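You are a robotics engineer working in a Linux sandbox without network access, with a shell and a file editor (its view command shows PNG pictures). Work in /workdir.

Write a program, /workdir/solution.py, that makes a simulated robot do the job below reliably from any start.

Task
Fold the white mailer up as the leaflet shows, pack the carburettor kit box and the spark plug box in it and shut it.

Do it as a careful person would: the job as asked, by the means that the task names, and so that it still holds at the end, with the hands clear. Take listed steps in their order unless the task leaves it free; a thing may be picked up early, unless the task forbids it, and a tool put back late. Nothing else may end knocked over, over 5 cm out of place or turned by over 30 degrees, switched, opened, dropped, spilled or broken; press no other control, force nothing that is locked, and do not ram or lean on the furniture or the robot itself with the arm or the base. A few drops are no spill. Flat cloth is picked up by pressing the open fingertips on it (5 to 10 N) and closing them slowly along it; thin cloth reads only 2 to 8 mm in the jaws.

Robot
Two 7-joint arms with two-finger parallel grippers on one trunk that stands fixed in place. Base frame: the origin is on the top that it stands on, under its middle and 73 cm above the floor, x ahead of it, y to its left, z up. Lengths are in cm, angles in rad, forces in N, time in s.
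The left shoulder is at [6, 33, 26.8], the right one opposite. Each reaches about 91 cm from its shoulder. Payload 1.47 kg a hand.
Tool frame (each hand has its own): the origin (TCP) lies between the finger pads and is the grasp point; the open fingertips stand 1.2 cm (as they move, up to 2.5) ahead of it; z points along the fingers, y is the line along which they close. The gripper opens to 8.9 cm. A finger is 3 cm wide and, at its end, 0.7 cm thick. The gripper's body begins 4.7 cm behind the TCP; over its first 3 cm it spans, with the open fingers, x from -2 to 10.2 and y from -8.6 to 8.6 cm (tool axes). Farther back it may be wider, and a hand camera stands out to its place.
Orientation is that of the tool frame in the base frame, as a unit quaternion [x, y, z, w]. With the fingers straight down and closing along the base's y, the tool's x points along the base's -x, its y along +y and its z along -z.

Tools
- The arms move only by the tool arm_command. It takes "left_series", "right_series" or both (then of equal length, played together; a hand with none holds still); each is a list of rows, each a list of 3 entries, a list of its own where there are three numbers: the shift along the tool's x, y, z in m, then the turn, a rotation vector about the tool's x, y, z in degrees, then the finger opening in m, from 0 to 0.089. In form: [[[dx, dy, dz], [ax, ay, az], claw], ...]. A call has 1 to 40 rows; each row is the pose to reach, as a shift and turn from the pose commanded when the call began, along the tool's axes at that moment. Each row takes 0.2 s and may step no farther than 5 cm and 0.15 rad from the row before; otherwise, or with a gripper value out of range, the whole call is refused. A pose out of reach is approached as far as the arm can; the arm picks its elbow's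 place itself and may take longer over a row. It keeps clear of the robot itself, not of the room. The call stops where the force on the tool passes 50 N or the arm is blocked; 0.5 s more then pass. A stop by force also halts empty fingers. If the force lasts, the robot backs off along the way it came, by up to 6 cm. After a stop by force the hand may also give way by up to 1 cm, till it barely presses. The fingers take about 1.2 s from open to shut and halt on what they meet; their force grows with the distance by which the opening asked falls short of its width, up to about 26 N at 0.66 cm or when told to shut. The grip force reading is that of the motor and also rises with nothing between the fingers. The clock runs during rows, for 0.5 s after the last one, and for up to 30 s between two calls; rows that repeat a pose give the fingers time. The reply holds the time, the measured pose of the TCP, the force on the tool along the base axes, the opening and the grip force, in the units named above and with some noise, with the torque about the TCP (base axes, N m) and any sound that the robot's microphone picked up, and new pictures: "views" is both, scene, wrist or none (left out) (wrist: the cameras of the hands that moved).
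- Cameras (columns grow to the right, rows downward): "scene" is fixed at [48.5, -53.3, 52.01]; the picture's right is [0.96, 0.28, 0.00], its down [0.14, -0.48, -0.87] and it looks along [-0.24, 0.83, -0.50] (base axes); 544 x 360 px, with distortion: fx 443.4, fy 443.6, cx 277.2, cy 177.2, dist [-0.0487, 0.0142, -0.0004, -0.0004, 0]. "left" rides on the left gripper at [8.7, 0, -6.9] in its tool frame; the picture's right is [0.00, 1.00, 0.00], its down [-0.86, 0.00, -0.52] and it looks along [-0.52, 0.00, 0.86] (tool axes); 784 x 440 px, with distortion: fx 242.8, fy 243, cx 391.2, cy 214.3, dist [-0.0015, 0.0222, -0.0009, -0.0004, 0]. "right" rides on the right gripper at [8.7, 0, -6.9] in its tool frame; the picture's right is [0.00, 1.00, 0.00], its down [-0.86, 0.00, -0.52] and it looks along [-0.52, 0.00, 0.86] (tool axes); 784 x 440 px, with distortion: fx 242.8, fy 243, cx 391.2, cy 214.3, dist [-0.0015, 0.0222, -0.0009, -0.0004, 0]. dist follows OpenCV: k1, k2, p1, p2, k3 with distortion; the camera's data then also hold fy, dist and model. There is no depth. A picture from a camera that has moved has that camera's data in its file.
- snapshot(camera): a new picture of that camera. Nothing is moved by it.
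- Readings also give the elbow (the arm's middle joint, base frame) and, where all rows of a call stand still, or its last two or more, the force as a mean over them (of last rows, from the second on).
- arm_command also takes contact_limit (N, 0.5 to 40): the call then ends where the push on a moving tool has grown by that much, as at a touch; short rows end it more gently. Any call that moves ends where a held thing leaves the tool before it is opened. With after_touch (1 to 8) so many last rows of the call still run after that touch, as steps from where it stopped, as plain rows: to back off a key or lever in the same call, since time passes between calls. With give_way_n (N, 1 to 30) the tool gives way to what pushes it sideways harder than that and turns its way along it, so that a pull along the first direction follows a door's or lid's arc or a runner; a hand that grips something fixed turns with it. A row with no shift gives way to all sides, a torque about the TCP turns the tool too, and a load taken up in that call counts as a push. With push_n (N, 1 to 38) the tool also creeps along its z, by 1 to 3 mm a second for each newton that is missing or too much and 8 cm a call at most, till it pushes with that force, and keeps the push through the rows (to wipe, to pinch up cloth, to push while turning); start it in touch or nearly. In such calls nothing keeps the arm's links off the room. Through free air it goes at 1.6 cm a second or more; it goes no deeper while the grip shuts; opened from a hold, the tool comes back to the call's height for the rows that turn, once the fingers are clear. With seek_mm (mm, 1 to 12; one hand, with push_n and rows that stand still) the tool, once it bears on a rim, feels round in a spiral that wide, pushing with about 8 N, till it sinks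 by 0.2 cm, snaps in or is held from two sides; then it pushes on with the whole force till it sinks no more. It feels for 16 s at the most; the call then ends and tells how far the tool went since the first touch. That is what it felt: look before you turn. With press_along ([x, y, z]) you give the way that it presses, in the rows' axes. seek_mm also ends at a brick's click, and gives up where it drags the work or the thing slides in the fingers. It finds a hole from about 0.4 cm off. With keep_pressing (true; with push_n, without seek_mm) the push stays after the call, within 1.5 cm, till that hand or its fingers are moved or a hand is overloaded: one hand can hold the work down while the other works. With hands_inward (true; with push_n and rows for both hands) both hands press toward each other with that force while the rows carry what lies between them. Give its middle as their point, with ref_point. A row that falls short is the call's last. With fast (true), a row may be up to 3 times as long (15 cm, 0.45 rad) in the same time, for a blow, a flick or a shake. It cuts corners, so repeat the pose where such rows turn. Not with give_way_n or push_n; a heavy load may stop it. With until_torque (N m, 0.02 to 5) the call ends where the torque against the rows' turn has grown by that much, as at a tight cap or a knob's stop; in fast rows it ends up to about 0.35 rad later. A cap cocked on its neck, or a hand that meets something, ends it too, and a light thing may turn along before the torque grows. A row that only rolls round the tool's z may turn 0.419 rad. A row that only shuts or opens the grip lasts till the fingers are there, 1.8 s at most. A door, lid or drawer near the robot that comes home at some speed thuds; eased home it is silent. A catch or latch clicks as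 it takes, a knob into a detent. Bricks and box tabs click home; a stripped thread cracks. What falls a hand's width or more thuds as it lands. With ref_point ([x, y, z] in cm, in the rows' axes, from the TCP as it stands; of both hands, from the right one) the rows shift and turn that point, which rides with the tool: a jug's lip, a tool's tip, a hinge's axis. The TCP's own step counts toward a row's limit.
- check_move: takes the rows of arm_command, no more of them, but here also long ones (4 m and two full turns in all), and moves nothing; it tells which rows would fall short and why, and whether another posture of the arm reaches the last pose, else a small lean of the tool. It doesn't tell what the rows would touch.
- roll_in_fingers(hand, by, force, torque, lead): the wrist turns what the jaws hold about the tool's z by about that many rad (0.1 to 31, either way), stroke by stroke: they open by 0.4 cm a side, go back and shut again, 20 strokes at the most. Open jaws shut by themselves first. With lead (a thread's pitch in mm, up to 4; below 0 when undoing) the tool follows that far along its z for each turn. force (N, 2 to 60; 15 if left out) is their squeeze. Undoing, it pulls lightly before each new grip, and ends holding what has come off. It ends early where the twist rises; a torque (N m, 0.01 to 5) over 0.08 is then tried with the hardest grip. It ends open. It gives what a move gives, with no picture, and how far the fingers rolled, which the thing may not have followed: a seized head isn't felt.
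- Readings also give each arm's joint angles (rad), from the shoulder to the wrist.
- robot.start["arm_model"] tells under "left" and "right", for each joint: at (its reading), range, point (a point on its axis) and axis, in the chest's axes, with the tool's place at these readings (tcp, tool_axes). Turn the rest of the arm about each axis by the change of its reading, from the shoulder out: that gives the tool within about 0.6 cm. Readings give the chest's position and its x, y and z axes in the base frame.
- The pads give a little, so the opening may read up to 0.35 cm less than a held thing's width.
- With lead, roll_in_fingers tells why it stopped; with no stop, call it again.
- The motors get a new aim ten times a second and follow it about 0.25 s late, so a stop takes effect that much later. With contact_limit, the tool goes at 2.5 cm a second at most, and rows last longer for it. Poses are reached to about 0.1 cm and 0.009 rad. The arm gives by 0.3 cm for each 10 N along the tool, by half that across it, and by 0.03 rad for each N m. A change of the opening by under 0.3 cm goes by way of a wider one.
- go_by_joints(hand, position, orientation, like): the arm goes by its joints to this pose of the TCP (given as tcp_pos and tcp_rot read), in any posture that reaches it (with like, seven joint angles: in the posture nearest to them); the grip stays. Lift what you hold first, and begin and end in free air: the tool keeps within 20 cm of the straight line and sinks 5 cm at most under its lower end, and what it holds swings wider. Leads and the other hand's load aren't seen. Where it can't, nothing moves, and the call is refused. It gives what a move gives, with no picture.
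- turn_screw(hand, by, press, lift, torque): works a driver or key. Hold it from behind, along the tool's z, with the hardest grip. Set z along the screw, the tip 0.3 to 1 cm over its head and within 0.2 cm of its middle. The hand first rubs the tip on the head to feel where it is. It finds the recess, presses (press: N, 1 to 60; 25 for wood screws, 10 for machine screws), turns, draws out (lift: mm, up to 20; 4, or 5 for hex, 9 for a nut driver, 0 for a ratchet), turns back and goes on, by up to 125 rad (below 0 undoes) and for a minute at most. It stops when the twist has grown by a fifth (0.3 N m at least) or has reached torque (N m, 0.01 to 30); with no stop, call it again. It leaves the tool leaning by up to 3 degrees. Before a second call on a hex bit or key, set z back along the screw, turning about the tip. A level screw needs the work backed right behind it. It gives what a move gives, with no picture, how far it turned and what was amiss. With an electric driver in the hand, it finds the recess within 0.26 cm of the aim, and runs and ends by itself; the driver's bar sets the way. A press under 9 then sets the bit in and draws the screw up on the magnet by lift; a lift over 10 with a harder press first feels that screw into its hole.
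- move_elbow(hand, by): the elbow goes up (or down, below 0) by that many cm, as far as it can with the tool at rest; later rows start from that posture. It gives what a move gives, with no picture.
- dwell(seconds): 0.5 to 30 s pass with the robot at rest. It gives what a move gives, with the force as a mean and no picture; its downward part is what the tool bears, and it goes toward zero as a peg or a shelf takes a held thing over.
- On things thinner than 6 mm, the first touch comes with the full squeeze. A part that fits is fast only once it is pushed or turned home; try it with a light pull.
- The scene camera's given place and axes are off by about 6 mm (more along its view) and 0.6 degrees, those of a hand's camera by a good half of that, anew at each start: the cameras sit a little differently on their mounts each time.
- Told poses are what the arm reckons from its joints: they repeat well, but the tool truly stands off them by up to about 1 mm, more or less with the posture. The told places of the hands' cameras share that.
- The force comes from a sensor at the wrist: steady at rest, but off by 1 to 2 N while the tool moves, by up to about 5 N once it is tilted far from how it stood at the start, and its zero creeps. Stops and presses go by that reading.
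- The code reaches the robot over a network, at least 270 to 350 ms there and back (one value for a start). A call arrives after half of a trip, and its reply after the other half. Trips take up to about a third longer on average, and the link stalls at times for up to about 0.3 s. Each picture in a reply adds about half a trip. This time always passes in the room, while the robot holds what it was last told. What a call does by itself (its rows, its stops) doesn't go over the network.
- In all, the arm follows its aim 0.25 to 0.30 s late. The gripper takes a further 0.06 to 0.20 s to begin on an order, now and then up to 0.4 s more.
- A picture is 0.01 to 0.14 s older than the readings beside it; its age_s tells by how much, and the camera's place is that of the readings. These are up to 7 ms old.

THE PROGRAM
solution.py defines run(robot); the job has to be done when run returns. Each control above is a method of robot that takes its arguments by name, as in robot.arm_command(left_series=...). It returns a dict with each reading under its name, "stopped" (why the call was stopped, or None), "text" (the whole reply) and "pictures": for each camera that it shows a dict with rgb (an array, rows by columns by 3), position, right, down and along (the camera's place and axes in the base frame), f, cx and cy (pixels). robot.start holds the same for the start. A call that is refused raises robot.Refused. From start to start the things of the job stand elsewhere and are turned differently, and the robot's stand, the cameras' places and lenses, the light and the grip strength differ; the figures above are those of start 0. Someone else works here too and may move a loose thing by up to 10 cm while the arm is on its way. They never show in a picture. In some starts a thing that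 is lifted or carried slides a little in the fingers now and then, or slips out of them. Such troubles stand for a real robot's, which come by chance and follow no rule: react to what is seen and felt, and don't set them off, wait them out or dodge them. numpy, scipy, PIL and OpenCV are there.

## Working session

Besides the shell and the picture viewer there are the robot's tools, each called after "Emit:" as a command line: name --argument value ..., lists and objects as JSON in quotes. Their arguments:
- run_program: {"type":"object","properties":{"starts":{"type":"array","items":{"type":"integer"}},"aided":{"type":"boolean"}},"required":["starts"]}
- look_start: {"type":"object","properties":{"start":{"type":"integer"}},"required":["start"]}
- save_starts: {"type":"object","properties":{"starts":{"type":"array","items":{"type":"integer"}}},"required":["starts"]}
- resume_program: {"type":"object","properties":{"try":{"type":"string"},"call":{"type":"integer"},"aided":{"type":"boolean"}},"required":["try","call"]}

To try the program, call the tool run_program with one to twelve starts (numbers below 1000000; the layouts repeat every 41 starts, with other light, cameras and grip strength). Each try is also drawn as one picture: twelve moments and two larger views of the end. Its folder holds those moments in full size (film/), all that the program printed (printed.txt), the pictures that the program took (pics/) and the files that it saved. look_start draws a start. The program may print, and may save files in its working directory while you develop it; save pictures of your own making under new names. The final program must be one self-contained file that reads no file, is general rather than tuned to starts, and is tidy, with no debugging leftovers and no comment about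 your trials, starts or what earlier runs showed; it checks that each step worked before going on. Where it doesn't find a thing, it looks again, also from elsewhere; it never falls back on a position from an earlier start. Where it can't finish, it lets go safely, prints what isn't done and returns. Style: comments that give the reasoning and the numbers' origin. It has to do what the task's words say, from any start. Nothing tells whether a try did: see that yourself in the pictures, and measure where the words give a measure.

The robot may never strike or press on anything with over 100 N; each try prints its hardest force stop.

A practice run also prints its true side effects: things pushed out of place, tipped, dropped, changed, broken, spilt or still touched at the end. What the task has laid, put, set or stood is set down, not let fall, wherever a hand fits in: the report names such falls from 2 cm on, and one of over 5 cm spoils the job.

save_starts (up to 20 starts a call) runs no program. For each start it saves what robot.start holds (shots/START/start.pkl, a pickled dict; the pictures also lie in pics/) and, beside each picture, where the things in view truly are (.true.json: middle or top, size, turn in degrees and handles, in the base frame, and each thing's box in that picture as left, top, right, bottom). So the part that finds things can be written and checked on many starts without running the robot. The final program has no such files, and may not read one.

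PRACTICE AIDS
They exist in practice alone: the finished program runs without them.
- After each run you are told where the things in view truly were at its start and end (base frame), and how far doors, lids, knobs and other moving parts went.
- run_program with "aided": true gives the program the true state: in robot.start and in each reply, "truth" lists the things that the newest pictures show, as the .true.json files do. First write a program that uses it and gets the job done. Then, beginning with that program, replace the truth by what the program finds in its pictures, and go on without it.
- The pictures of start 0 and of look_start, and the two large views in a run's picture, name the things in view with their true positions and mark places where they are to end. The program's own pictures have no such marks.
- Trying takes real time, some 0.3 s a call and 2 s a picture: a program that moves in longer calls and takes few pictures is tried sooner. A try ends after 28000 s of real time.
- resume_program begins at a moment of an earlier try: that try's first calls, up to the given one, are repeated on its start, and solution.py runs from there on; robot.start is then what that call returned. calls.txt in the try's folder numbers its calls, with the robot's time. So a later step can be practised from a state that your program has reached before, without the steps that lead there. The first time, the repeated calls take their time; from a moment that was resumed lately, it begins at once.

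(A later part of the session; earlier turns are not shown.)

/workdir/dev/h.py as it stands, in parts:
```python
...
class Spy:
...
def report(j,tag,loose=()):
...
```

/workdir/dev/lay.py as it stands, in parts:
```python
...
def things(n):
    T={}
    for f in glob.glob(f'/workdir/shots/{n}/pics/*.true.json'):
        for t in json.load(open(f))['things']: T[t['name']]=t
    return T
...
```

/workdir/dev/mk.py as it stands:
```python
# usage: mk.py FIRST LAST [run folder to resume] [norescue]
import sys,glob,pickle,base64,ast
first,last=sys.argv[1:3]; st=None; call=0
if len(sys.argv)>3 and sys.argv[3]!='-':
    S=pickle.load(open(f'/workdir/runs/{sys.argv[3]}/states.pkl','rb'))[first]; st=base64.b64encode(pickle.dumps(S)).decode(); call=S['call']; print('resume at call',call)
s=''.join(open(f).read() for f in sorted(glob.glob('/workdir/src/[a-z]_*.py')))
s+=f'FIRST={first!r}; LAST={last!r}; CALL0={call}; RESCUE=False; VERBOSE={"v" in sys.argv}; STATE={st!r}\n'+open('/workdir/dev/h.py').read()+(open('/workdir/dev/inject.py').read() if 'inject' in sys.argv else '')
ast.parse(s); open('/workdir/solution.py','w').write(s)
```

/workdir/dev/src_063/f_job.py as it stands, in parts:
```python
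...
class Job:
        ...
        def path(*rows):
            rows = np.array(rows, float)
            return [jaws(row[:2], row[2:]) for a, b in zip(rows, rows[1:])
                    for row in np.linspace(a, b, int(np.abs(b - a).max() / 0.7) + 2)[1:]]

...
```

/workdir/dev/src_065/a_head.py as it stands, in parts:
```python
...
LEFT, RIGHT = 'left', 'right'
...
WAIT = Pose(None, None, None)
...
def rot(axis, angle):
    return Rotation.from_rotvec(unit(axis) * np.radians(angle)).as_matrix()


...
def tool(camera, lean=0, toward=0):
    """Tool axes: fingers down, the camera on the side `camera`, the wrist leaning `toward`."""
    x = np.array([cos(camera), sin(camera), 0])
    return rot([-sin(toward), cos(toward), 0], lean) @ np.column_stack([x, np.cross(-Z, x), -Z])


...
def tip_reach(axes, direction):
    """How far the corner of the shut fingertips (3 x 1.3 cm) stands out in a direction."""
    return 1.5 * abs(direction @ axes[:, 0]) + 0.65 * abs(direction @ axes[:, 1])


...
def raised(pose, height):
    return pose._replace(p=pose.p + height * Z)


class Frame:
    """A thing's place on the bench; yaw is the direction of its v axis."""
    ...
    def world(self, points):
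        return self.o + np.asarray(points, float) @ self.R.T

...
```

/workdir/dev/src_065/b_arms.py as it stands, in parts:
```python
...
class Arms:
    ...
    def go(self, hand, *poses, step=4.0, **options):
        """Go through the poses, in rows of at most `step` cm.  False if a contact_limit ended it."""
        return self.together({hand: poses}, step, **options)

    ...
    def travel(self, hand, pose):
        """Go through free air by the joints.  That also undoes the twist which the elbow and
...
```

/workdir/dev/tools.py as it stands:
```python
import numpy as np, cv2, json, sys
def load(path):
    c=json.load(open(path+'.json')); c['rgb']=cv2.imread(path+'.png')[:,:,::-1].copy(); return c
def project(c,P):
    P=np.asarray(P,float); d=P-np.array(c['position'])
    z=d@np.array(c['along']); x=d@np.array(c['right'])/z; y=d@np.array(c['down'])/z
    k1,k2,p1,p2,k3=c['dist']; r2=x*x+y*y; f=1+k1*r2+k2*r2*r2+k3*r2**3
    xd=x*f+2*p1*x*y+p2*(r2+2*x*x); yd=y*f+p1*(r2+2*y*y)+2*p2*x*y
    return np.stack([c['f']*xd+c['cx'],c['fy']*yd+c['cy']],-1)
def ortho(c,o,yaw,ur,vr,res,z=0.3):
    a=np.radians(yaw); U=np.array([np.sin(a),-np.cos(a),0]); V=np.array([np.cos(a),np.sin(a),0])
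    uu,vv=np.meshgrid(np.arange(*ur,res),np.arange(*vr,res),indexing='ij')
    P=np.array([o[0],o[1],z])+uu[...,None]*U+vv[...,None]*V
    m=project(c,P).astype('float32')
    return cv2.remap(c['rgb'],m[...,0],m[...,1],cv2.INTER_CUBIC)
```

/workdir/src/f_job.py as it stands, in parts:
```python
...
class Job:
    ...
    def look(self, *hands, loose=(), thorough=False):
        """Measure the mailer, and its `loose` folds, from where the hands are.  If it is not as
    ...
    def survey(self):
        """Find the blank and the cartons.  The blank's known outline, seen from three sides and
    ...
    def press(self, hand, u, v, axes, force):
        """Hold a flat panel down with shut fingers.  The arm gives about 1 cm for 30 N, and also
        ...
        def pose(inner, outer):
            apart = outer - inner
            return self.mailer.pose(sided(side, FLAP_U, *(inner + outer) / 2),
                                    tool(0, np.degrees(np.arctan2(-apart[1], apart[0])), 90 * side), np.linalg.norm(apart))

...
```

View /workdir/runs/066_start10/pics/000_scene.png

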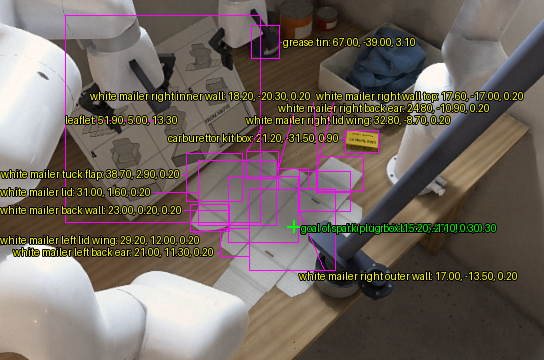

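View /workdir/dev/lay.png

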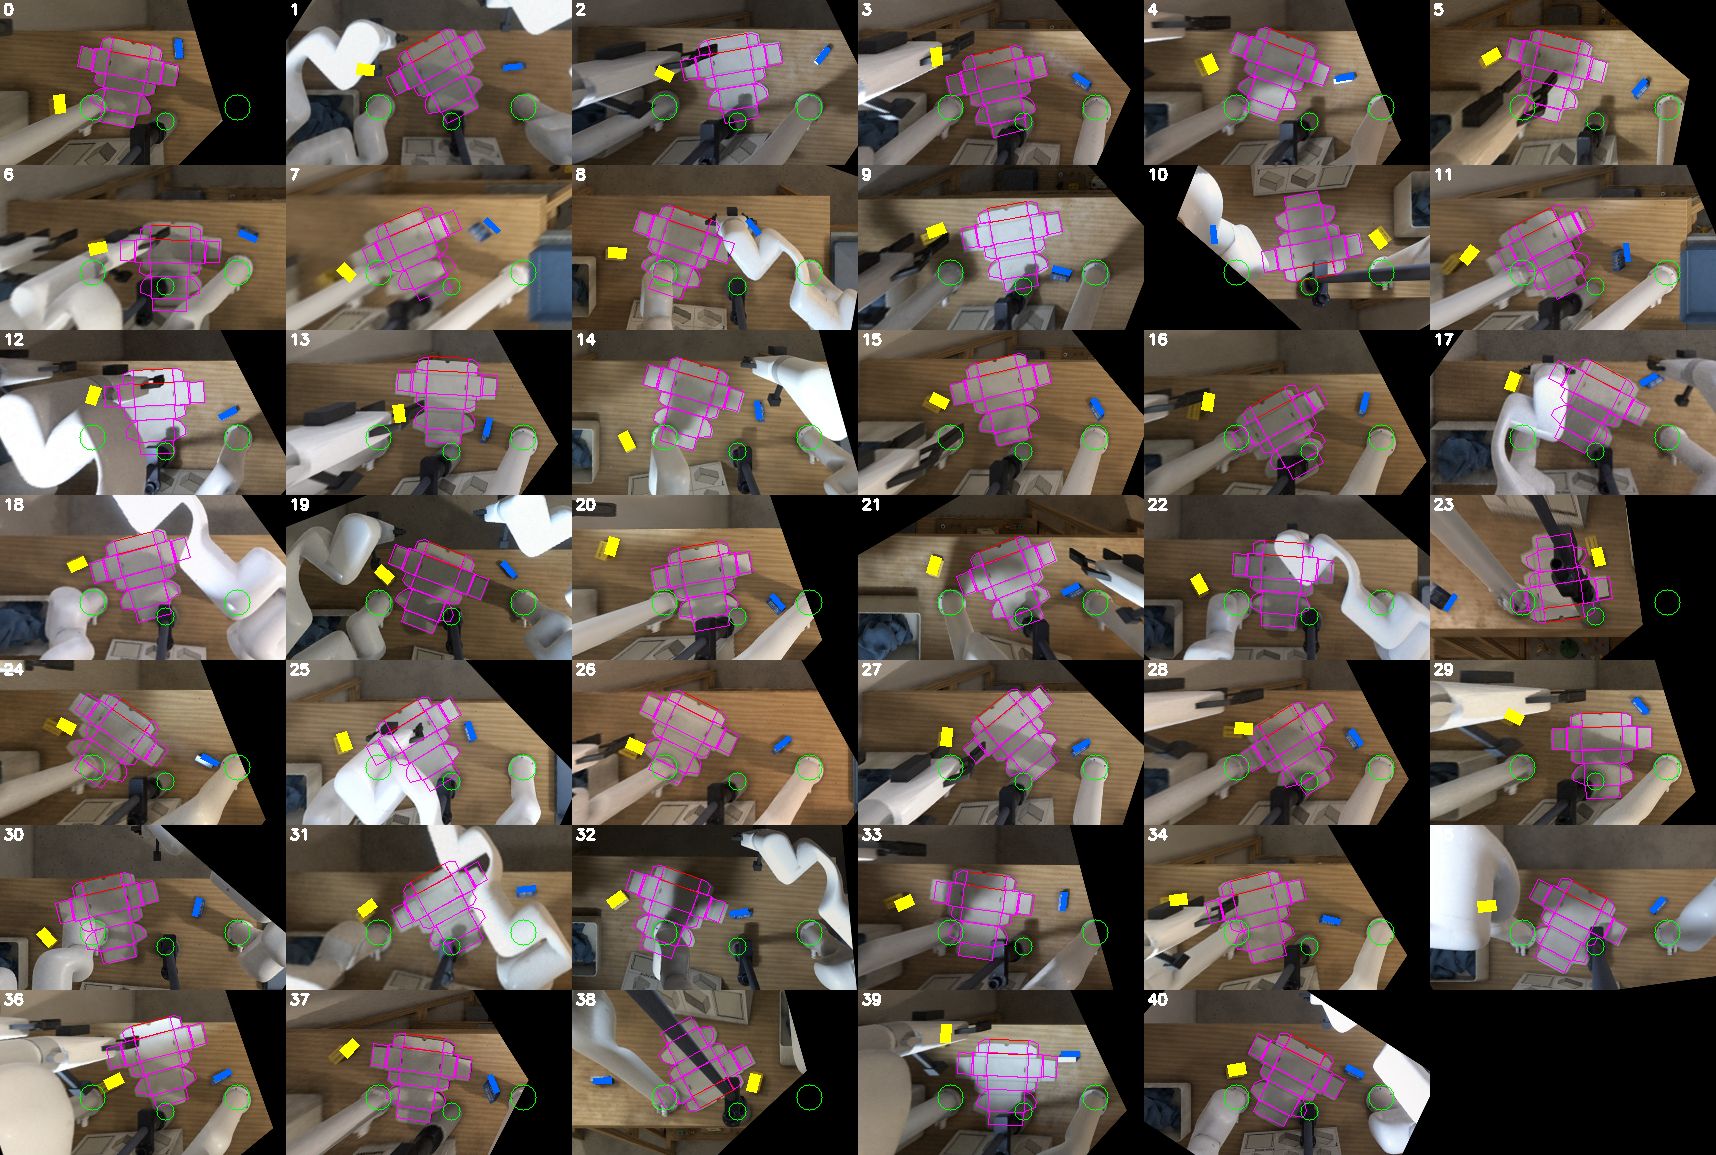

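```bash
cd /workdir/dev; python - <<'E'
from lay import things
for n in (10,23,38,0):
    print(n)
    for k,t in things(n).items():
        if k=='white mailer' or 'mailer' not in k: print('  ',k,t.get('centre'),t.get('size'),t.get('yaw'))
E
```

```text
10
   white mailer [14.8, -1.2, 0.2] [18.6, 10.3, 0.3] -80.0
   carburettor kit box [21.2, -31.5, 0.9] [8.0, 4.8, 1.8] 37.0
   spark plug box [23.3, 43.3, 1.1] [8.2, 2.4, 2.1] 4.0
   leaflet [51.9, 5.0, 13.3] [42.0, 19.3, 26.5] -85.0
   grease tin [67.0, -39.0, 3.1] [8.4, 8.4, 6.2] -90.0
23
   white mailer [9.6, 15.1, 0.2] [18.6, 10.3, 0.3] -82.0
   carburettor kit box [26.8, -1.5, 0.9] [8.0, 4.8, 1.8] 13.0
   spark plug box [6.2, 65.6, 1.1] [8.2, 2.4, 2.1] 146.0
   leaflet [52.3, 22.4, 13.3] [42.0, 19.3, 26.5] -99.0
   grease tin [67.0, -19.0, 3.1] [8.4, 8.4, 6.2] -90.0
   blue tray [29.5, 104.0, 1.8] [31.0, 31.0, 3.5] -90.0
38
   white mailer [15.4, 14.7, 0.2] [18.6, 10.3, 0.3] -61.0
   carburettor kit box [12.8, -7.5, 0.9] [8.0, 4.8, 1.8] 166.0
   spark plug box [13.7, 61.0, 1.1] [8.2, 2.4, 2.1] -87.0
   leaflet [52.1, 15.8, 13.3] [42.0, 19.3, 26.5] -99.0
   grease tin [67.0, -19.0, 3.1] [8.4, 8.4, 6.2] -90.0
0
   white mailer [24.9, 16.9, 0.2] [18.6, 10.3, 0.3] 79.0
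   carburettor kit box [7.7, 47.9, 0.9] [8.0, 4.8, 1.8] -175.0
   spark plug box [32.9, -6.4, 1.1] [8.2, 2.4, 2.1] -177.0
   blue t-shirt [1.7, 80.3, 4.8] None None
   washing basket [2.5, 78.0, 4.3] [30.0, 23.0, 8.5] 90.0
```

```bash
cd /workdir; python - <<'E'
import cv2,numpy as np
rows=[]
for n in (10,23,38):
    ims=[cv2.imread(f'shots/{n}/pics/000_{c}.png') for c in('scene','left','right')]
    rows.append(np.hstack([cv2.resize(i,(int(i.shape[1]*330/i.shape[0]),330)) for i in ims]))
cv2.imwrite('dev/v.png',np.vstack(rows))
E
head -c 600 runs/065_start3/calls.txt; ls runs/065_start3; python - <<'E'
import sys; sys.path.insert(0,'/workdir/dev')
from lay import things
for n in range(41):
    T=things(n); print(n,[(k.split()[-1],t['centre'][:2]) for k,t in T.items() if k in('washing basket','blue tray','leaflet')],end=' ')
E
```

```text
1 3.0 s go_by_joints
2 4.0 s arm_command
3 7.7 s go_by_joints
4 8.8 s arm_command
5 9.0 s snapshot
6 9.5 s snapshot
7 12.2 s arm_command
8 12.4 s snapshot
9 16.3 s arm_command
10 16.6 s snapshot
11 20.4 s arm_command
12 20.7 s snapshot
13 24.8 s go_by_joints
14 28.1 s arm_command
15 28.4 s snapshot
16 32.2 s arm_command
17 32.5 s snapshot
18 36.4 s arm_command
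19 36.7 s snapshot
20 40.3 s go_by_joints
21 59.6 s go_by_joints
22 61.0 s arm_command
23 61.3 s snapshot
24 63.6 s arm_command
25 68.3 s arm_command
26 70.5 s arm_command
27 74.7 s arm_command
28 76.2 s arm_command
29 78.3 s arm_commandcalls.txt
data.pkl
film
film.png
log.txt
pics
printed.txt
solution.py
states.pkl
0 [('basket', [2.5, 78.0])] 1 [] 2 [] 3 [('basket', [2.5, 58.0])] 4 [('basket', [2.5, 63.0])] 5 [('basket', [2.5, 68.0])] 6 [] 7 [('basket', [2.5, 78.0])] 8 [('basket', [2.5, 78.0])] 9 [] 10 [('leaflet', [51.9, 5.0])] 11 [('basket', [2.5, 78.0])] 12 [] 13 [] 14 [('basket', [2.5, 78.0])] 15 [] 16 [('basket', [-2.5, 63.0])] 17 [] 18 [('basket', [-2.5, 63.0])] 19 [] 20 [] 21 [('basket', [-2.5, 63.0])] 22 [('basket', [-2.5, 73.0])] 23 [('leaflet', [52.3, 22.4]), ('tray', [29.5, 104.0])] 24 [('basket', [2.5, 68.0])] 25 [('basket', [-2.5, 73.0])] 26 [('basket', [2.5, 68.0])] 27 [] 28 [] 29 [] 30 [('basket', [-7.5, 78.0])] 31 [('basket', [-2.5, 63.0])] 32 [('basket', [2.5, 78.0])] 33 [('basket', [-2.5, 68.0])] 34 [('basket', [-2.5, 73.0])] 35 [('basket', [-2.5, 63.0])] 36 [] 37 [('basket', [-2.5, 73.0])] 38 [('leaflet', [52.1, 15.8])] 39 [] 40 [('basket', [2.5, 68.0])] 
```

View /workdir/dev/v.png

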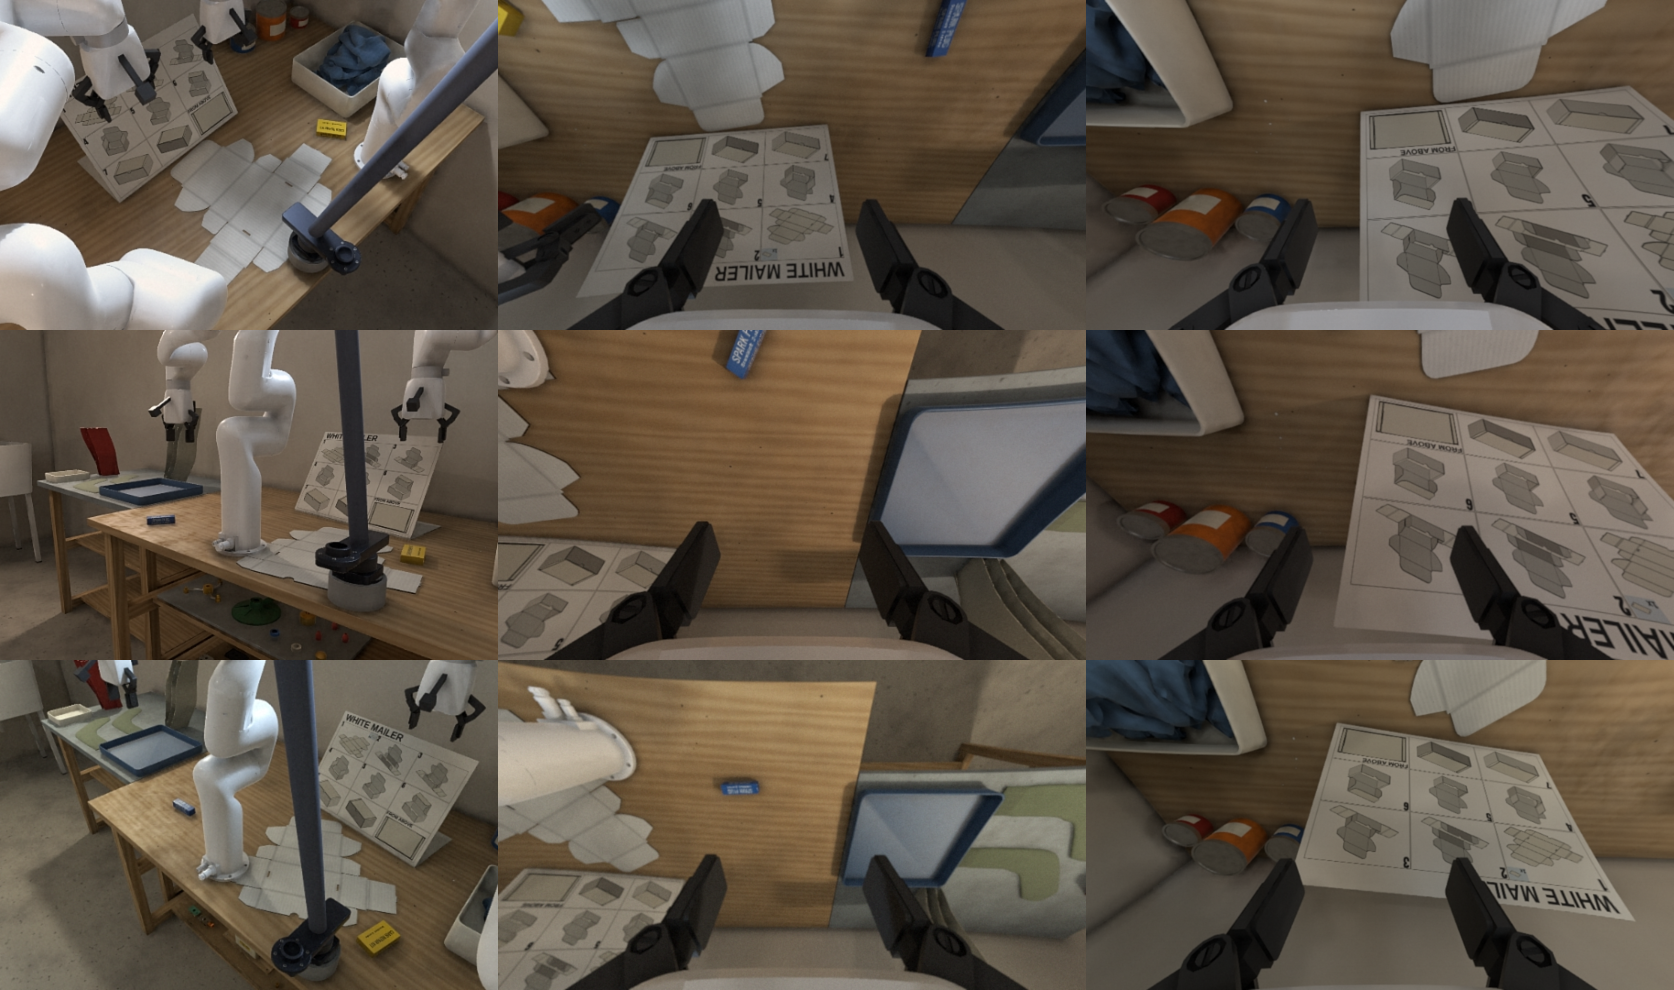

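```bash
cd /workdir/dev; cat > inject.py <<'E'
def run(robot):
    j=Job(Spy(robot)); j.survey(); report(j,'survey'); R=j.arms.robot
    for k,t in R.T.items():
        if k in('washing basket','leaflet','blue tray'): print(k,t['centre'],t['size'],t['yaw'])
    print({k.name:(np.round(c.o[:2],1),round(c.yaw)) for k,c in j.cartons.items()})
    if j.mailer.o[1]>5: return
    M=j.mailer; piv=np.array([-1,0,0])
    axes=tool(30,20,110); 
    j.arms.travel(LEFT,M.pose(piv+12*Z,M.R.T@axes))
    j.press(LEFT,-1,0,M.R.T@axes,10)
    ax=tool(-50,8,-90)
    def at(M,q,z):
        n=M.R@Y
        return M.pose(np.array(q,float)+Y*tip_reach(ax,n)+Z*(z+tip_reach(ax,Z)),M.R.T@ax)
    j.arms.travel(RIGHT,at(M,(-23,9,0),10))
    j.go(RIGHT,at(M,(-23,9,0),1),WAIT); j.go(RIGHT,at(M,(-23,9,0),0.05),WAIT,WAIT)
    c=M.world(piv)
    def turned_by(a):
        return Frame(*(c+rot(Z,a)@(M.o-c))[:2],M.yaw+a)
    j.go(RIGHT,*[at(turned_by(a),(-23,7.75,0),0.05) for a in range(0,26,3)],WAIT,step=2)
    j.mailer=M.at(turned_by(24)); j.go(RIGHT,raised(j.arms.aim[RIGHT],12)); j.look(LEFT,RIGHT); report(j,'after')
    M=j.mailer; c=M.world(piv)
    def at(M,q,z):
        n=M.R@X
        return M.pose(np.array(q,float)+X*tip_reach(ax,n)+Z*(z+tip_reach(ax,Z)),M.R.T@ax)
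    j.go(RIGHT,at(M,(6,20,0),10),at(M,(6,20,0),1),WAIT); j.go(RIGHT,at(M,(6,20,0),0.05),WAIT,WAIT)
    j.go(RIGHT,*[at(turned_by(a),(4.77,20,0),0.05) for a in range(0,61,3)],WAIT,step=2)
    j.mailer=M.at(turned_by(60)); j.go(RIGHT,raised(j.arms.aim[RIGHT],12)); j.look(LEFT,RIGHT); report(j,'after')
    j.go(LEFT,raised(j.arms.aim[LEFT],12))
E
python mk.py survey shut_lid - v inject
```

```text
(no output)
```

Emit:
run_program --starts '[10,23,38]' --aided true

```text
start 10: the program crashed; ended at 93 s after 35 calls; force stops 0; side effects: mailer is still touched; picture: runs/067_start10/film.png
truly, at the start (base frame, cm): white mailer middle [14.8, -1.2, 0.2], turned -80.0 degrees; carburettor kit box middle [21.2, -31.5, 0.9], turned 37.0 degrees; white mailer inside top [15.2, -1.1, 0.3], turned -80.0 degrees; spark plug box middle [23.3, 43.3, 1.1], turned 4.0 degrees; leaflet middle [51.9, 5.0, 13.3], turned -85.0 degrees; white mailer right lid wing middle [32.8, -8.7, 0.2], turned to 0.0 degrees (shut 90.0, open 0.0); white mailer tuck flap middle [38.7, 2.9, 0.2], turned to -0.0 degrees (shut 90.0, open 0.0); white mailer right back ear middle [24.8, -10.9, 0.2], turned to 0.0 degrees (shut 90.0, open 0.0); white mailer lid middle [31.0, 1.6, 0.2], turned to -0.0 degrees (shut 90.0, open 0.0); white mailer left lid wing middle [29.2, 12.0, 0.2], turned to 0.0 degrees (shut 90.0, open 0.0); white mailer back wall middle [23.0, 0.2, 0.2], turned to -0.0 degrees (shut 90.0, open 0.0); white mailer right wall top middle [17.6, -17.0, 0.2], turned to -0.0 degrees (shut 90.0, open 0.0); white mailer right inner wall middle [18.2, -20.3, 0.2], turned to -0.0 degrees (shut 90.0, open 0.0); white mailer right outer wall middle [17.0, -13.5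, 0.2], turned to -0.0 degrees (shut 90.0, open 0.0); white mailer left back ear middle [21.0, 11.3, 0.2], turned to 0.0 degrees (shut 90.0, open 0.0); grease tin middle [67.0, -39.0, 3.1], turned -90.0 degrees
truly, at the end (base frame, cm): white mailer middle [14.9, -1.3, 0.2], turned -77.0 degrees; carburettor kit box middle [21.2, -31.5, 0.9], turned 37.0 degrees; white mailer inside top [15.3, -1.3, 0.3], turned -77.0 degrees; spark plug box middle [23.3, 43.3, 1.1], turned 4.0 degrees; white mailer back wall middle [23.0, 0.5, 0.2], turned to 0.0 degrees (shut 90.0, open 0.0); white mailer front wall middle [6.9, -3.2, 0.2], turned to 0.0 degrees (shut 90.0, open 0.0); white mailer left outer wall middle [12.2, 10.8, 0.2], turned to 0.1 degrees (shut 90.0, open 0.0); white mailer left back ear middle [20.4, 11.4, 0.2], turned to 0.0 degrees (shut 90.0, open 0.0); white mailer right inner wall middle [19.2, -20.2, 0.2], turned to -0.0 degrees (shut 90.0, open 0.0); white mailer right outer wall middle [17.7, -13.5, 0.2], turned to 0.0 degrees (shut 90.0, open 0.0); white mailer right wall top middle [18.5, -16.9, 0.2], turned to -0.0 degrees (shut 90.0, open 0.0); white mailer left front ear middle [4.5, 7.8, 0.2], turned to 0.0 degrees (shut 90.0, open 0.0); white mailer right back ear middle [25.4, -10.5, 0.2], turned to 0.0 degrees (shut 90.0, open 0.0); white mailer right front ear middle [9.5, -14.1, 0.2], turned to 0.0 degrees (shut 90.0, open 0.0); white mailer left wall top middle [11.4, 14.2, 0.2], turned to -0.0 degrees (shut 90.0, open 0.0); white mailer lid middle [31.0, 2.3, 0.2], turned to -0.0 degrees (shut 90.0, open 0.0)
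truly, parts that move: white mailer right lid wing turns from 90 (shut) to 0 (open) degrees: 0 at the start, 0 to 0 on the way, 0 at the end; white mailer tuck flap turns from 90 (shut) to 0 (open) degrees: -0 at the start, -0 to -0 on the way, -0 at the end; white mailer right back ear turns from 90 (shut) to 0 (open) degrees: 0 at the start, 0 to 0 on the way, 0 at the end; white mailer lid turns from 90 (shut) to 0 (open) degrees: -0 at the start, -0 to -0 on the way, -0 at the end; white mailer left lid wing turns from 90 (shut) to 0 (open) degrees: 0 at the start, 0 to 0 on the way, 0 at the end; white mailer back wall turns from 90 (shut) to 0 (open) degrees: -0 at the start, -0 to -0 on the way, 0 at the end; white mailer right wall top turns from 90 (shut) to 0 (open) degrees: -0 at the start, -0 to -0 on the way, -0 at the end; white mailer right inner wall turns from 90 (shut) to 0 (open) degrees: -0 at the start, -0 to -0 on the way, -0 at the end
20 survey sup 0.89 at [14.8, -1.2] -80 err u0.01 v0.01 y-0.1
washing basket [32.5, -53.0, 4.3] [30.0, 23.0, 8.5] -90.0
leaflet [51.9, 5.0, 13.3] [42.0, 19.3, 26.5] -85.0
{'carburettor kit box': (array([ 21.1, -31.5]), -53), 'spark plug box': (array([23.2, 43.3]), -88)}
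34 run sup 0.84 at [14.9, -1.3] -77 err u0.01 v-0.11 y-0.5
34 after sup 0.84 at [14.9, -1.3] -77 err u0.01 v-0.11 y-0.5
Traceback (most recent call last):
  File "solution.py", line 1666, in run
    j.go(RIGHT,at(M,(6,20,0),10),at(M,(6,20,0),1),WAIT); j.go(RIGHT,at(M,(6,20,0),0.05),WAIT,WAIT)
    ~~~~^^^^^^^^^^^^^^^^^^^^^^^^^^^^^^^^^^^^^^^^^^^^^^^
  File "solution.py", line 287, in go
    return self.together({hand: poses}, step, **options)
           ~~~~~~~~~~~~~^^^^^^^^^^^^^^^^^^^^^^^^^^^^^^^^
  File "solution.py", line 1614, in dtogether
    ok=_together(a,ways,*x,**k)
  File "solution.py", line 312, in together
    need(arrived, stopped or 'a hand cannot reach its place')
    ~~~~^^^^^^^^^^^^^^^^^^^^^^^^^^^^^^^^^^^^^^^^^^^^^^^^^^^^^
  File "solution.py", line 30, in need
    raise Failed(why)
<run_path>.Failed: a hand cannot reach its place

start 23: the program ran to its end; ended at 41 s after 20 calls; force stops 0; side effects: none; picture: runs/067_start23/film.png
truly, at the start (base frame, cm): white mailer middle [9.6, 15.1, 0.2], turned -82.0 degrees; carburettor kit box middle [26.8, -1.5, 0.9], turned 13.0 degrees; white mailer inside top [10.0, 15.2, 0.3], turned -82.0 degrees; spark plug box middle [6.2, 65.6, 1.1], turned 146.0 degrees; leaflet middle [52.3, 22.4, 13.3], turned -99.0 degrees; white mailer tuck flap middle [33.6, 18.6, 0.2], turned to -0.0 degrees (shut 90.0, open 0.0); white mailer right lid wing middle [27.4, 7.1, 0.2], turned to 0.0 degrees (shut 90.0, open 0.0); white mailer lid middle [25.9, 17.5, 0.2], turned to -0.0 degrees (shut 90.0, open 0.0); white mailer right back ear middle [19.3, 5.2, 0.2], turned to 0.0 degrees (shut 90.0, open 0.0); grease tin middle [67.0, -19.0, 3.1], turned -90.0 degrees; white mailer back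 wall middle [17.8, 16.3, 0.2], turned to -0.0 degrees (shut 90.0, open 0.0); white mailer left lid wing middle [24.3, 27.9, 0.2], turned to 0.0 degrees (shut 90.0, open 0.0); blue tray middle [29.5, 104.0, 1.8], turned -90.0 degrees; white mailer right wall top middle [11.9, -0.7, 0.2], turned to -0.0 degrees (shut 90.0, open 0.0); white mailer right outer wall middle [11.4, 2.7, 0.2], turned to -0.0 degrees (shut 90.0, open 0.0); white mailer right inner wall middle [12.4, -4.1, 0.2], turned to -0.0 degrees (shut 90.0, open 0.0)
truly, at the end (base frame, cm): white mailer middle [9.6, 15.1, 0.2], turned -82.0 degrees; carburettor kit box middle [26.8, -1.5, 0.9], turned 13.0 degrees; white mailer inside top [10.0, 15.2, 0.3], turned -82.0 degrees; spark plug box middle [6.2, 65.6, 1.1], turned 146.0 degrees; blue t-shirt middle [33.3, -35.3, 4.8], its own corners (two of the hem, then the upper outer ends) [[42.7, -34.4, 0.8], [32.3, -37.2, 0.6], [41.4, -22.4, 1.6], [40.2, -41.2, 0.5]], the middle of its top edge [22.3, -32.0, 0.9], 12% lying open; washing basket middle [32.5, -33.0, 4.3], turned -90.0 degrees; white mailer left lid wing middle [24.3, 27.9, 0.2], turned to 0.0 degrees (shut 90.0, open 0.0); white mailer left back ear middle [16.0, 27.4, 0.2], turned to 0.0 degrees (shut 90.0, open 0.0); white mailer tuck flap middle [33.6, 18.6, 0.2], turned to -0.0 degrees (shut 90.0, open 0.0); leaflet middle [52.3, 22.4, 13.3], turned -99.0 degrees; white mailer lid middle [25.9, 17.5, 0.2], turned to -0.0 degrees (shut 90.0, open 0.0); white mailer back wall middle [17.8, 16.3, 0.2], turned to -0.0 degrees (shut 90.0, open 0.0); white mailer left inner wall middle [6.8, 34.3, 0.2], turned to -0.0 degrees (shut 90.0, open 0.0); white mailer left outer wall middle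 [7.8, 27.5, 0.2], turned to -0.0 degrees (shut 90.0, open 0.0); white mailer right lid wing middle [27.4, 7.1, 0.2], turned to 0.0 degrees (shut 90.0, open 0.0); white mailer left front ear middle [-0.1, 25.1, 0.2], turned to -0.0 degrees (shut 90.0, open 0.0)
truly, parts that move: white mailer tuck flap turns from 90 (shut) to 0 (open) degrees: -0 at the start, -0 to -0 on the way, -0 at the end; white mailer right lid wing turns from 90 (shut) to 0 (open) degrees: 0 at the start, 0 to 0 on the way, 0 at the end; white mailer lid turns from 90 (shut) to 0 (open) degrees: -0 at the start, -0 to -0 on the way, -0 at the end; white mailer right back ear turns from 90 (shut) to 0 (open) degrees: 0 at the start, 0 to 0 on the way, 0 at the end; white mailer back wall turns from 90 (shut) to 0 (open) degrees: -0 at the start, -0 to -0 on the way, -0 at the end; white mailer left lid wing turns from 90 (shut) to 0 (open) degrees: 0 at the start, 0 to 0 on the way, 0 at the end; white mailer right wall top turns from 90 (shut) to 0 (open) degrees: -0 at the start, -0 to -0 on the way, -0 at the end; white mailer right outer wall turns from 90 (shut) to 0 (open) degrees: -0 at the start, -0 to -0 on the way, -0 at the end
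20 survey sup 0.87 at [9.6, 15.1] -82 err u0.04 v0.02 y0.5
washing basket [32.5, -33.0, 4.3] [30.0, 23.0, 8.5] -90.0
leaflet [52.3, 22.4, 13.3] [42.0, 19.3, 26.5] -99.0
{'carburettor kit box': (array([26.6, -1.5]), -77), 'spark plug box': (array([ 28.5, -28.6]), 59)}

start 38: the program ran to its end; ended at 42 s after 20 calls; force stops 0; side effects: none; picture: runs/067_start38/film.png
truly, at the start (base frame, cm): white mailer middle [15.4, 14.7, 0.2], turned -61.0 degrees; carburettor kit box middle [12.8, -7.5, 0.9], turned 166.0 degrees; spark plug box middle [13.7, 61.0, 1.1], turned -87.0 degrees; leaflet middle [52.1, 15.8, 13.3], turned -99.0 degrees; white mailer right lid wing middle [34.8, 13.4, 0.2], turned to 0.0 degrees (shut 90.0, open 0.0); white mailer right back ear middle [27.9, 8.8, 0.2], turned to 0.0 degrees (shut 90.0, open 0.0); white mailer right inner wall middle [24.6, -2.3, 0.2], turned to -0.0 degrees (shut 90.0, open 0.0); white mailer right wall top middle [23.0, 0.7, 0.2], turned to -0.0 degrees (shut 90.0, open 0.0); white mailer tuck flap middle [36.6, 26.3, 0.2], turned to -0.0 degrees (shut 90.0, open 0.0); white mailer lid middle [29.8, 22.6, 0.2], turned to -0.0 degrees (shut 90.0, open 0.0); white mailer right outer wall middle [21.3, 3.8, 0.2], turned to -0.0 degrees (shut 90.0, open 0.0); white mailer back wall middle [22.7, 18.7, 0.2], turned to -0.0 degrees (shut 90.0, open 0.0); grease tin middle [67.0, -19.0, 3.1], turned -90.0 degrees
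truly, at the end (base frame, cm): white mailer middle [15.4, 14.7, 0.2], turned -61.0 degrees; carburettor kit box middle [12.8, -7.5, 0.9], turned 166.0 degrees; white mailer inside top [15.7, 14.9, 0.3], turned -61.0 degrees; spark plug box middle [13.7, 61.0, 1.1], turned -87.0 degrees; blue t-shirt middle [33.3, -35.3, 4.8], its own corners (two of the hem, then the upper outer ends) [[42.7, -34.4, 0.8], [32.3, -37.2, 0.6], [41.4, -22.4, 1.6], [40.2, -41.2, 0.5]], the middle of its top edge [22.3, -32.0, 0.9], 12% lying open; washing basket middle [32.5, -33.0, 4.3], turned -90.0 degrees; white mailer left lid wing middle [24.8, 31.8, 0.2], turned to 0.0 degrees (shut 90.0, open 0.0); white mailer tuck flap middle [36.6, 26.3, 0.2], turned to -0.0 degrees (shut 90.0, open 0.0); white mailer lid middle [29.8, 22.6, 0.2], turned to -0.0 degrees (shut 90.0, open 0.0); white mailer left back ear middle [17.1, 28.5, 0.2], turned to 0.0 degrees (shut 90.0, open 0.0); white mailer back wall middle [22.7, 18.7, 0.2], turned to -0.0 degrees (shut 90.0, open 0.0); white mailer left outer wall middle [9.4, 25.7, 0.2], turned to -0.0 degrees (shut 90.0, open 0.0); white mailer right lid wing middle [34.8, 13.4, 0.2], turned to 0.0 degrees (shut 90.0, open 0.0); leaflet middle [52.1, 15.8, 13.3], turned -99.0 degrees; white mailer left wall top middle [7.7, 28.8, 0.2], turned to -0.0 degrees (shut 90.0, open 0.0); white mailer left inner wall middle [6.1, 31.8, 0.2], turned to -0.0 degrees (shut 90.0, open 0.0)
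truly, parts that move: white mailer right lid wing turns from 90 (shut) to 0 (open) degrees: 0 at the start, 0 to 0 on the way, 0 at the end; white mailer right back ear turns from 90 (shut) to 0 (open) degrees: 0 at the start, 0 to 0 on the way, 0 at the end; white mailer right inner wall turns from 90 (shut) to 0 (open) degrees: -0 at the start, -0 to -0 on the way, -0 at the end; white mailer right wall top turns from 90 (shut) to 0 (open) degrees: -0 at the start, -0 to -0 on the way, -0 at the end; white mailer tuck flap turns from 90 (shut) to 0 (open) degrees: -0 at the start, -0 to -0 on the way, -0 at the end; white mailer lid turns from 90 (shut) to 0 (open) degrees: -0 at the start, -0 to -0 on the way, -0 at the end; white mailer right outer wall turns from 90 (shut) to 0 (open) degrees: -0 at the start, -0 to -0 on the way, -0 at the end; white mailer back wall turns from 90 (shut) to 0 (open) degrees: -0 at the start, -0 to -0 on the way, -0 at the end
20 survey sup 0.89 at [15.4, 14.7] -61 err u0.08 v0.01 y-0.4
washing basket [32.5, -33.0, 4.3] [30.0, 23.0, 8.5] -90.0
leaflet [52.1, 15.8, 13.3] [42.0, 19.3, 26.5] -99.0
{'carburettor kit box': (array([12.7, -7.6]), 76), 'spark plug box': (array([ 30. , -25.8]), -33)}
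```

```bash
cd /workdir; awk '$1>=21' runs/067_start10/log.txt | cut -c1-330; cat dev/vt.py
```

```text
21 63.7 run:1649 <module>:74 l[15.45, -0.26, 14.29] F[-0.2, 0.4, 1.0] w8.88 q4=2.915 q7=1.84 el[3.0, 42.0, 55.0] []
22 66.1 run:1649 <module>:74 l[15.47, -0.27, 14.31] F[-0.2, 0.4, 0.9] w0.0 q4=2.915 q7=1.836 el[3.0, 42.0, 55.0] []
23 67.8 press:1080 run:1650 l[15.48, -0.26, 5.87] F[0.1, 0.2, 1.5] w0.0 q4=2.969 q7=1.888 el[5.0, 32.0, 56.0] []
24 69.9 press:1081 run:1650 l[15.48, -0.23, 3.65] F[-0.2, 0.4, 1.2] w0.0 q4=2.964 q7=1.73 el[6.0, 28.0, 56.0] []
25 72.1 press:1084 run:1650 l[15.54, -0.31, 2.77] F[-1.0, 0.9, 5.1] w0.0 q4=2.936 q7=1.449 el[8.0, 27.0, 56.0] []
26 73.5 press:1084 run:1650 l[15.54, -0.31, 2.73] F[-1.9, 1.6, 9.9] w0.0 q4=2.934 q7=1.431 el[8.0, 27.0, 56.0] []
27 76.2 run:1655 <module>:74 r[39.25, -8.04, 12.61] F[0.6, 0.2, -0.5] w8.88 q4=2.468 q7=1.33 el[9.0, -31.0, 56.0] []
28 78.5 run:1655 <module>:74 r[39.24, -8.06, 12.63] F[0.3, 0.5, -0.3] w0.0 q4=2.47 q7=1.328 el[9.0, -31.0, 56.0] []
29 80.2 run:1656 <module>:74 r[39.27, -8.09, 3.64] F[0.3, 0.2, -0.4] w0.0 q4=2.517 q7=1.237 el[14.0, -27.0, 55.0] []
30 81.7 run:1656 <module>:74 r[39.26, -8.09, 2.66] F[0.2, 0.4, -0.3] w0.0 q4=2.517 q7=1.225 el[15.0, -27.0, 55.0] []
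31 84.6 run:1660 <module>:74 r[39.29, 3.17, 2.9] F[1.0, -2.8, 5.1] w0.0 q4=2.253 q7=1.52 el[17.0, -22.0, 52.0] []
32 86.2 run:1661 <module>:74 r[39.2, 3.09, 14.63] F[0.2, 0.2, -0.3] w0.0 q4=2.194 q7=1.569 el[12.0, -27.0, 55.0] []
34 run sup 0.84 at [14.9, -1.3] -77 err u0.01 v-0.11 y-0.5
34 after sup 0.84 at [14.9, -1.3] -77 err u0.01 v-0.11 y-0.5
35 92.8 run:1666 <module>:74 r[14.51, -20.28, 12.9] F[0.5, 0.4, 0.0] w0.0 q4=3.164 q7=2.531 el[12.0, -60.0, 17.0] ['right hand out of reach, approached as far as the arm can: row 10 (row 10: joint 2, 4 at its end (1 is at the shoulder); short by 3.4 cm and 0.0 rad)']
import sys,pickle,time,glob
exec(''.join(open(f).read() for f in sorted(glob.glob('/workdir/src/[a-e]_*.py'))))
class FakeRobot: pass
START=pickle.load(open('/workdir/shots/31/start.pkl','rb'))
def mkviews(D,err=None):
    r=FakeRobot(); r.start=START; a=Arms(r); err=err or {h:np.zeros(6) for h in SIDE}; out=[]
    for d in D:
        if d['pic']['rgb'].ndim<3: d['pic']['rgb']=cv2.imdecode(d['pic']['rgb'],1)
        a.reading=d['reading']; out.append(View(d['hand'],d['pic'],a.capsules(d['hand']),err[d['hand']]))
    return out,err
def draw(v,M,sc=1.5,gain=1.0):
    im=np.clip(cv2.resize(v.picture['rgb'][:,:,::-1],None,fx=sc,fy=sc,interpolation=cv2.INTER_CUBIC)*gain,0,255).astype('uint8')
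    n,off,nor,miss,w=match_edges(v,M,.2); P=v.project(M.world(M.edges()[n]+off))
    for p,m,ww in zip(P,miss,w): cv2.circle(im,tuple(np.rint(((p+.5)*sc-.5)*16).astype(int).tolist()),20,(0,255,0) if ww>.5 and abs(m)<.12 else (0,0,255),-1,cv2.LINE_AA,4)
    return im
def sheet(ims,cols,out='/workdir/dev/v.png'):
    ims=list(ims)
    while len(ims)%cols: ims.append(ims[0]*0)
    cv2.imwrite(out,np.vstack([np.hstack(ims[i:i+cols]) for i in range(0,len(ims),cols)]))

def load(run): return pickle.load(open(f'/workdir/runs/{run}/data.pkl','rb'))
def view_of(d): return mkviews([d],{d['hand']:d['err'].copy()})[0][0]
```

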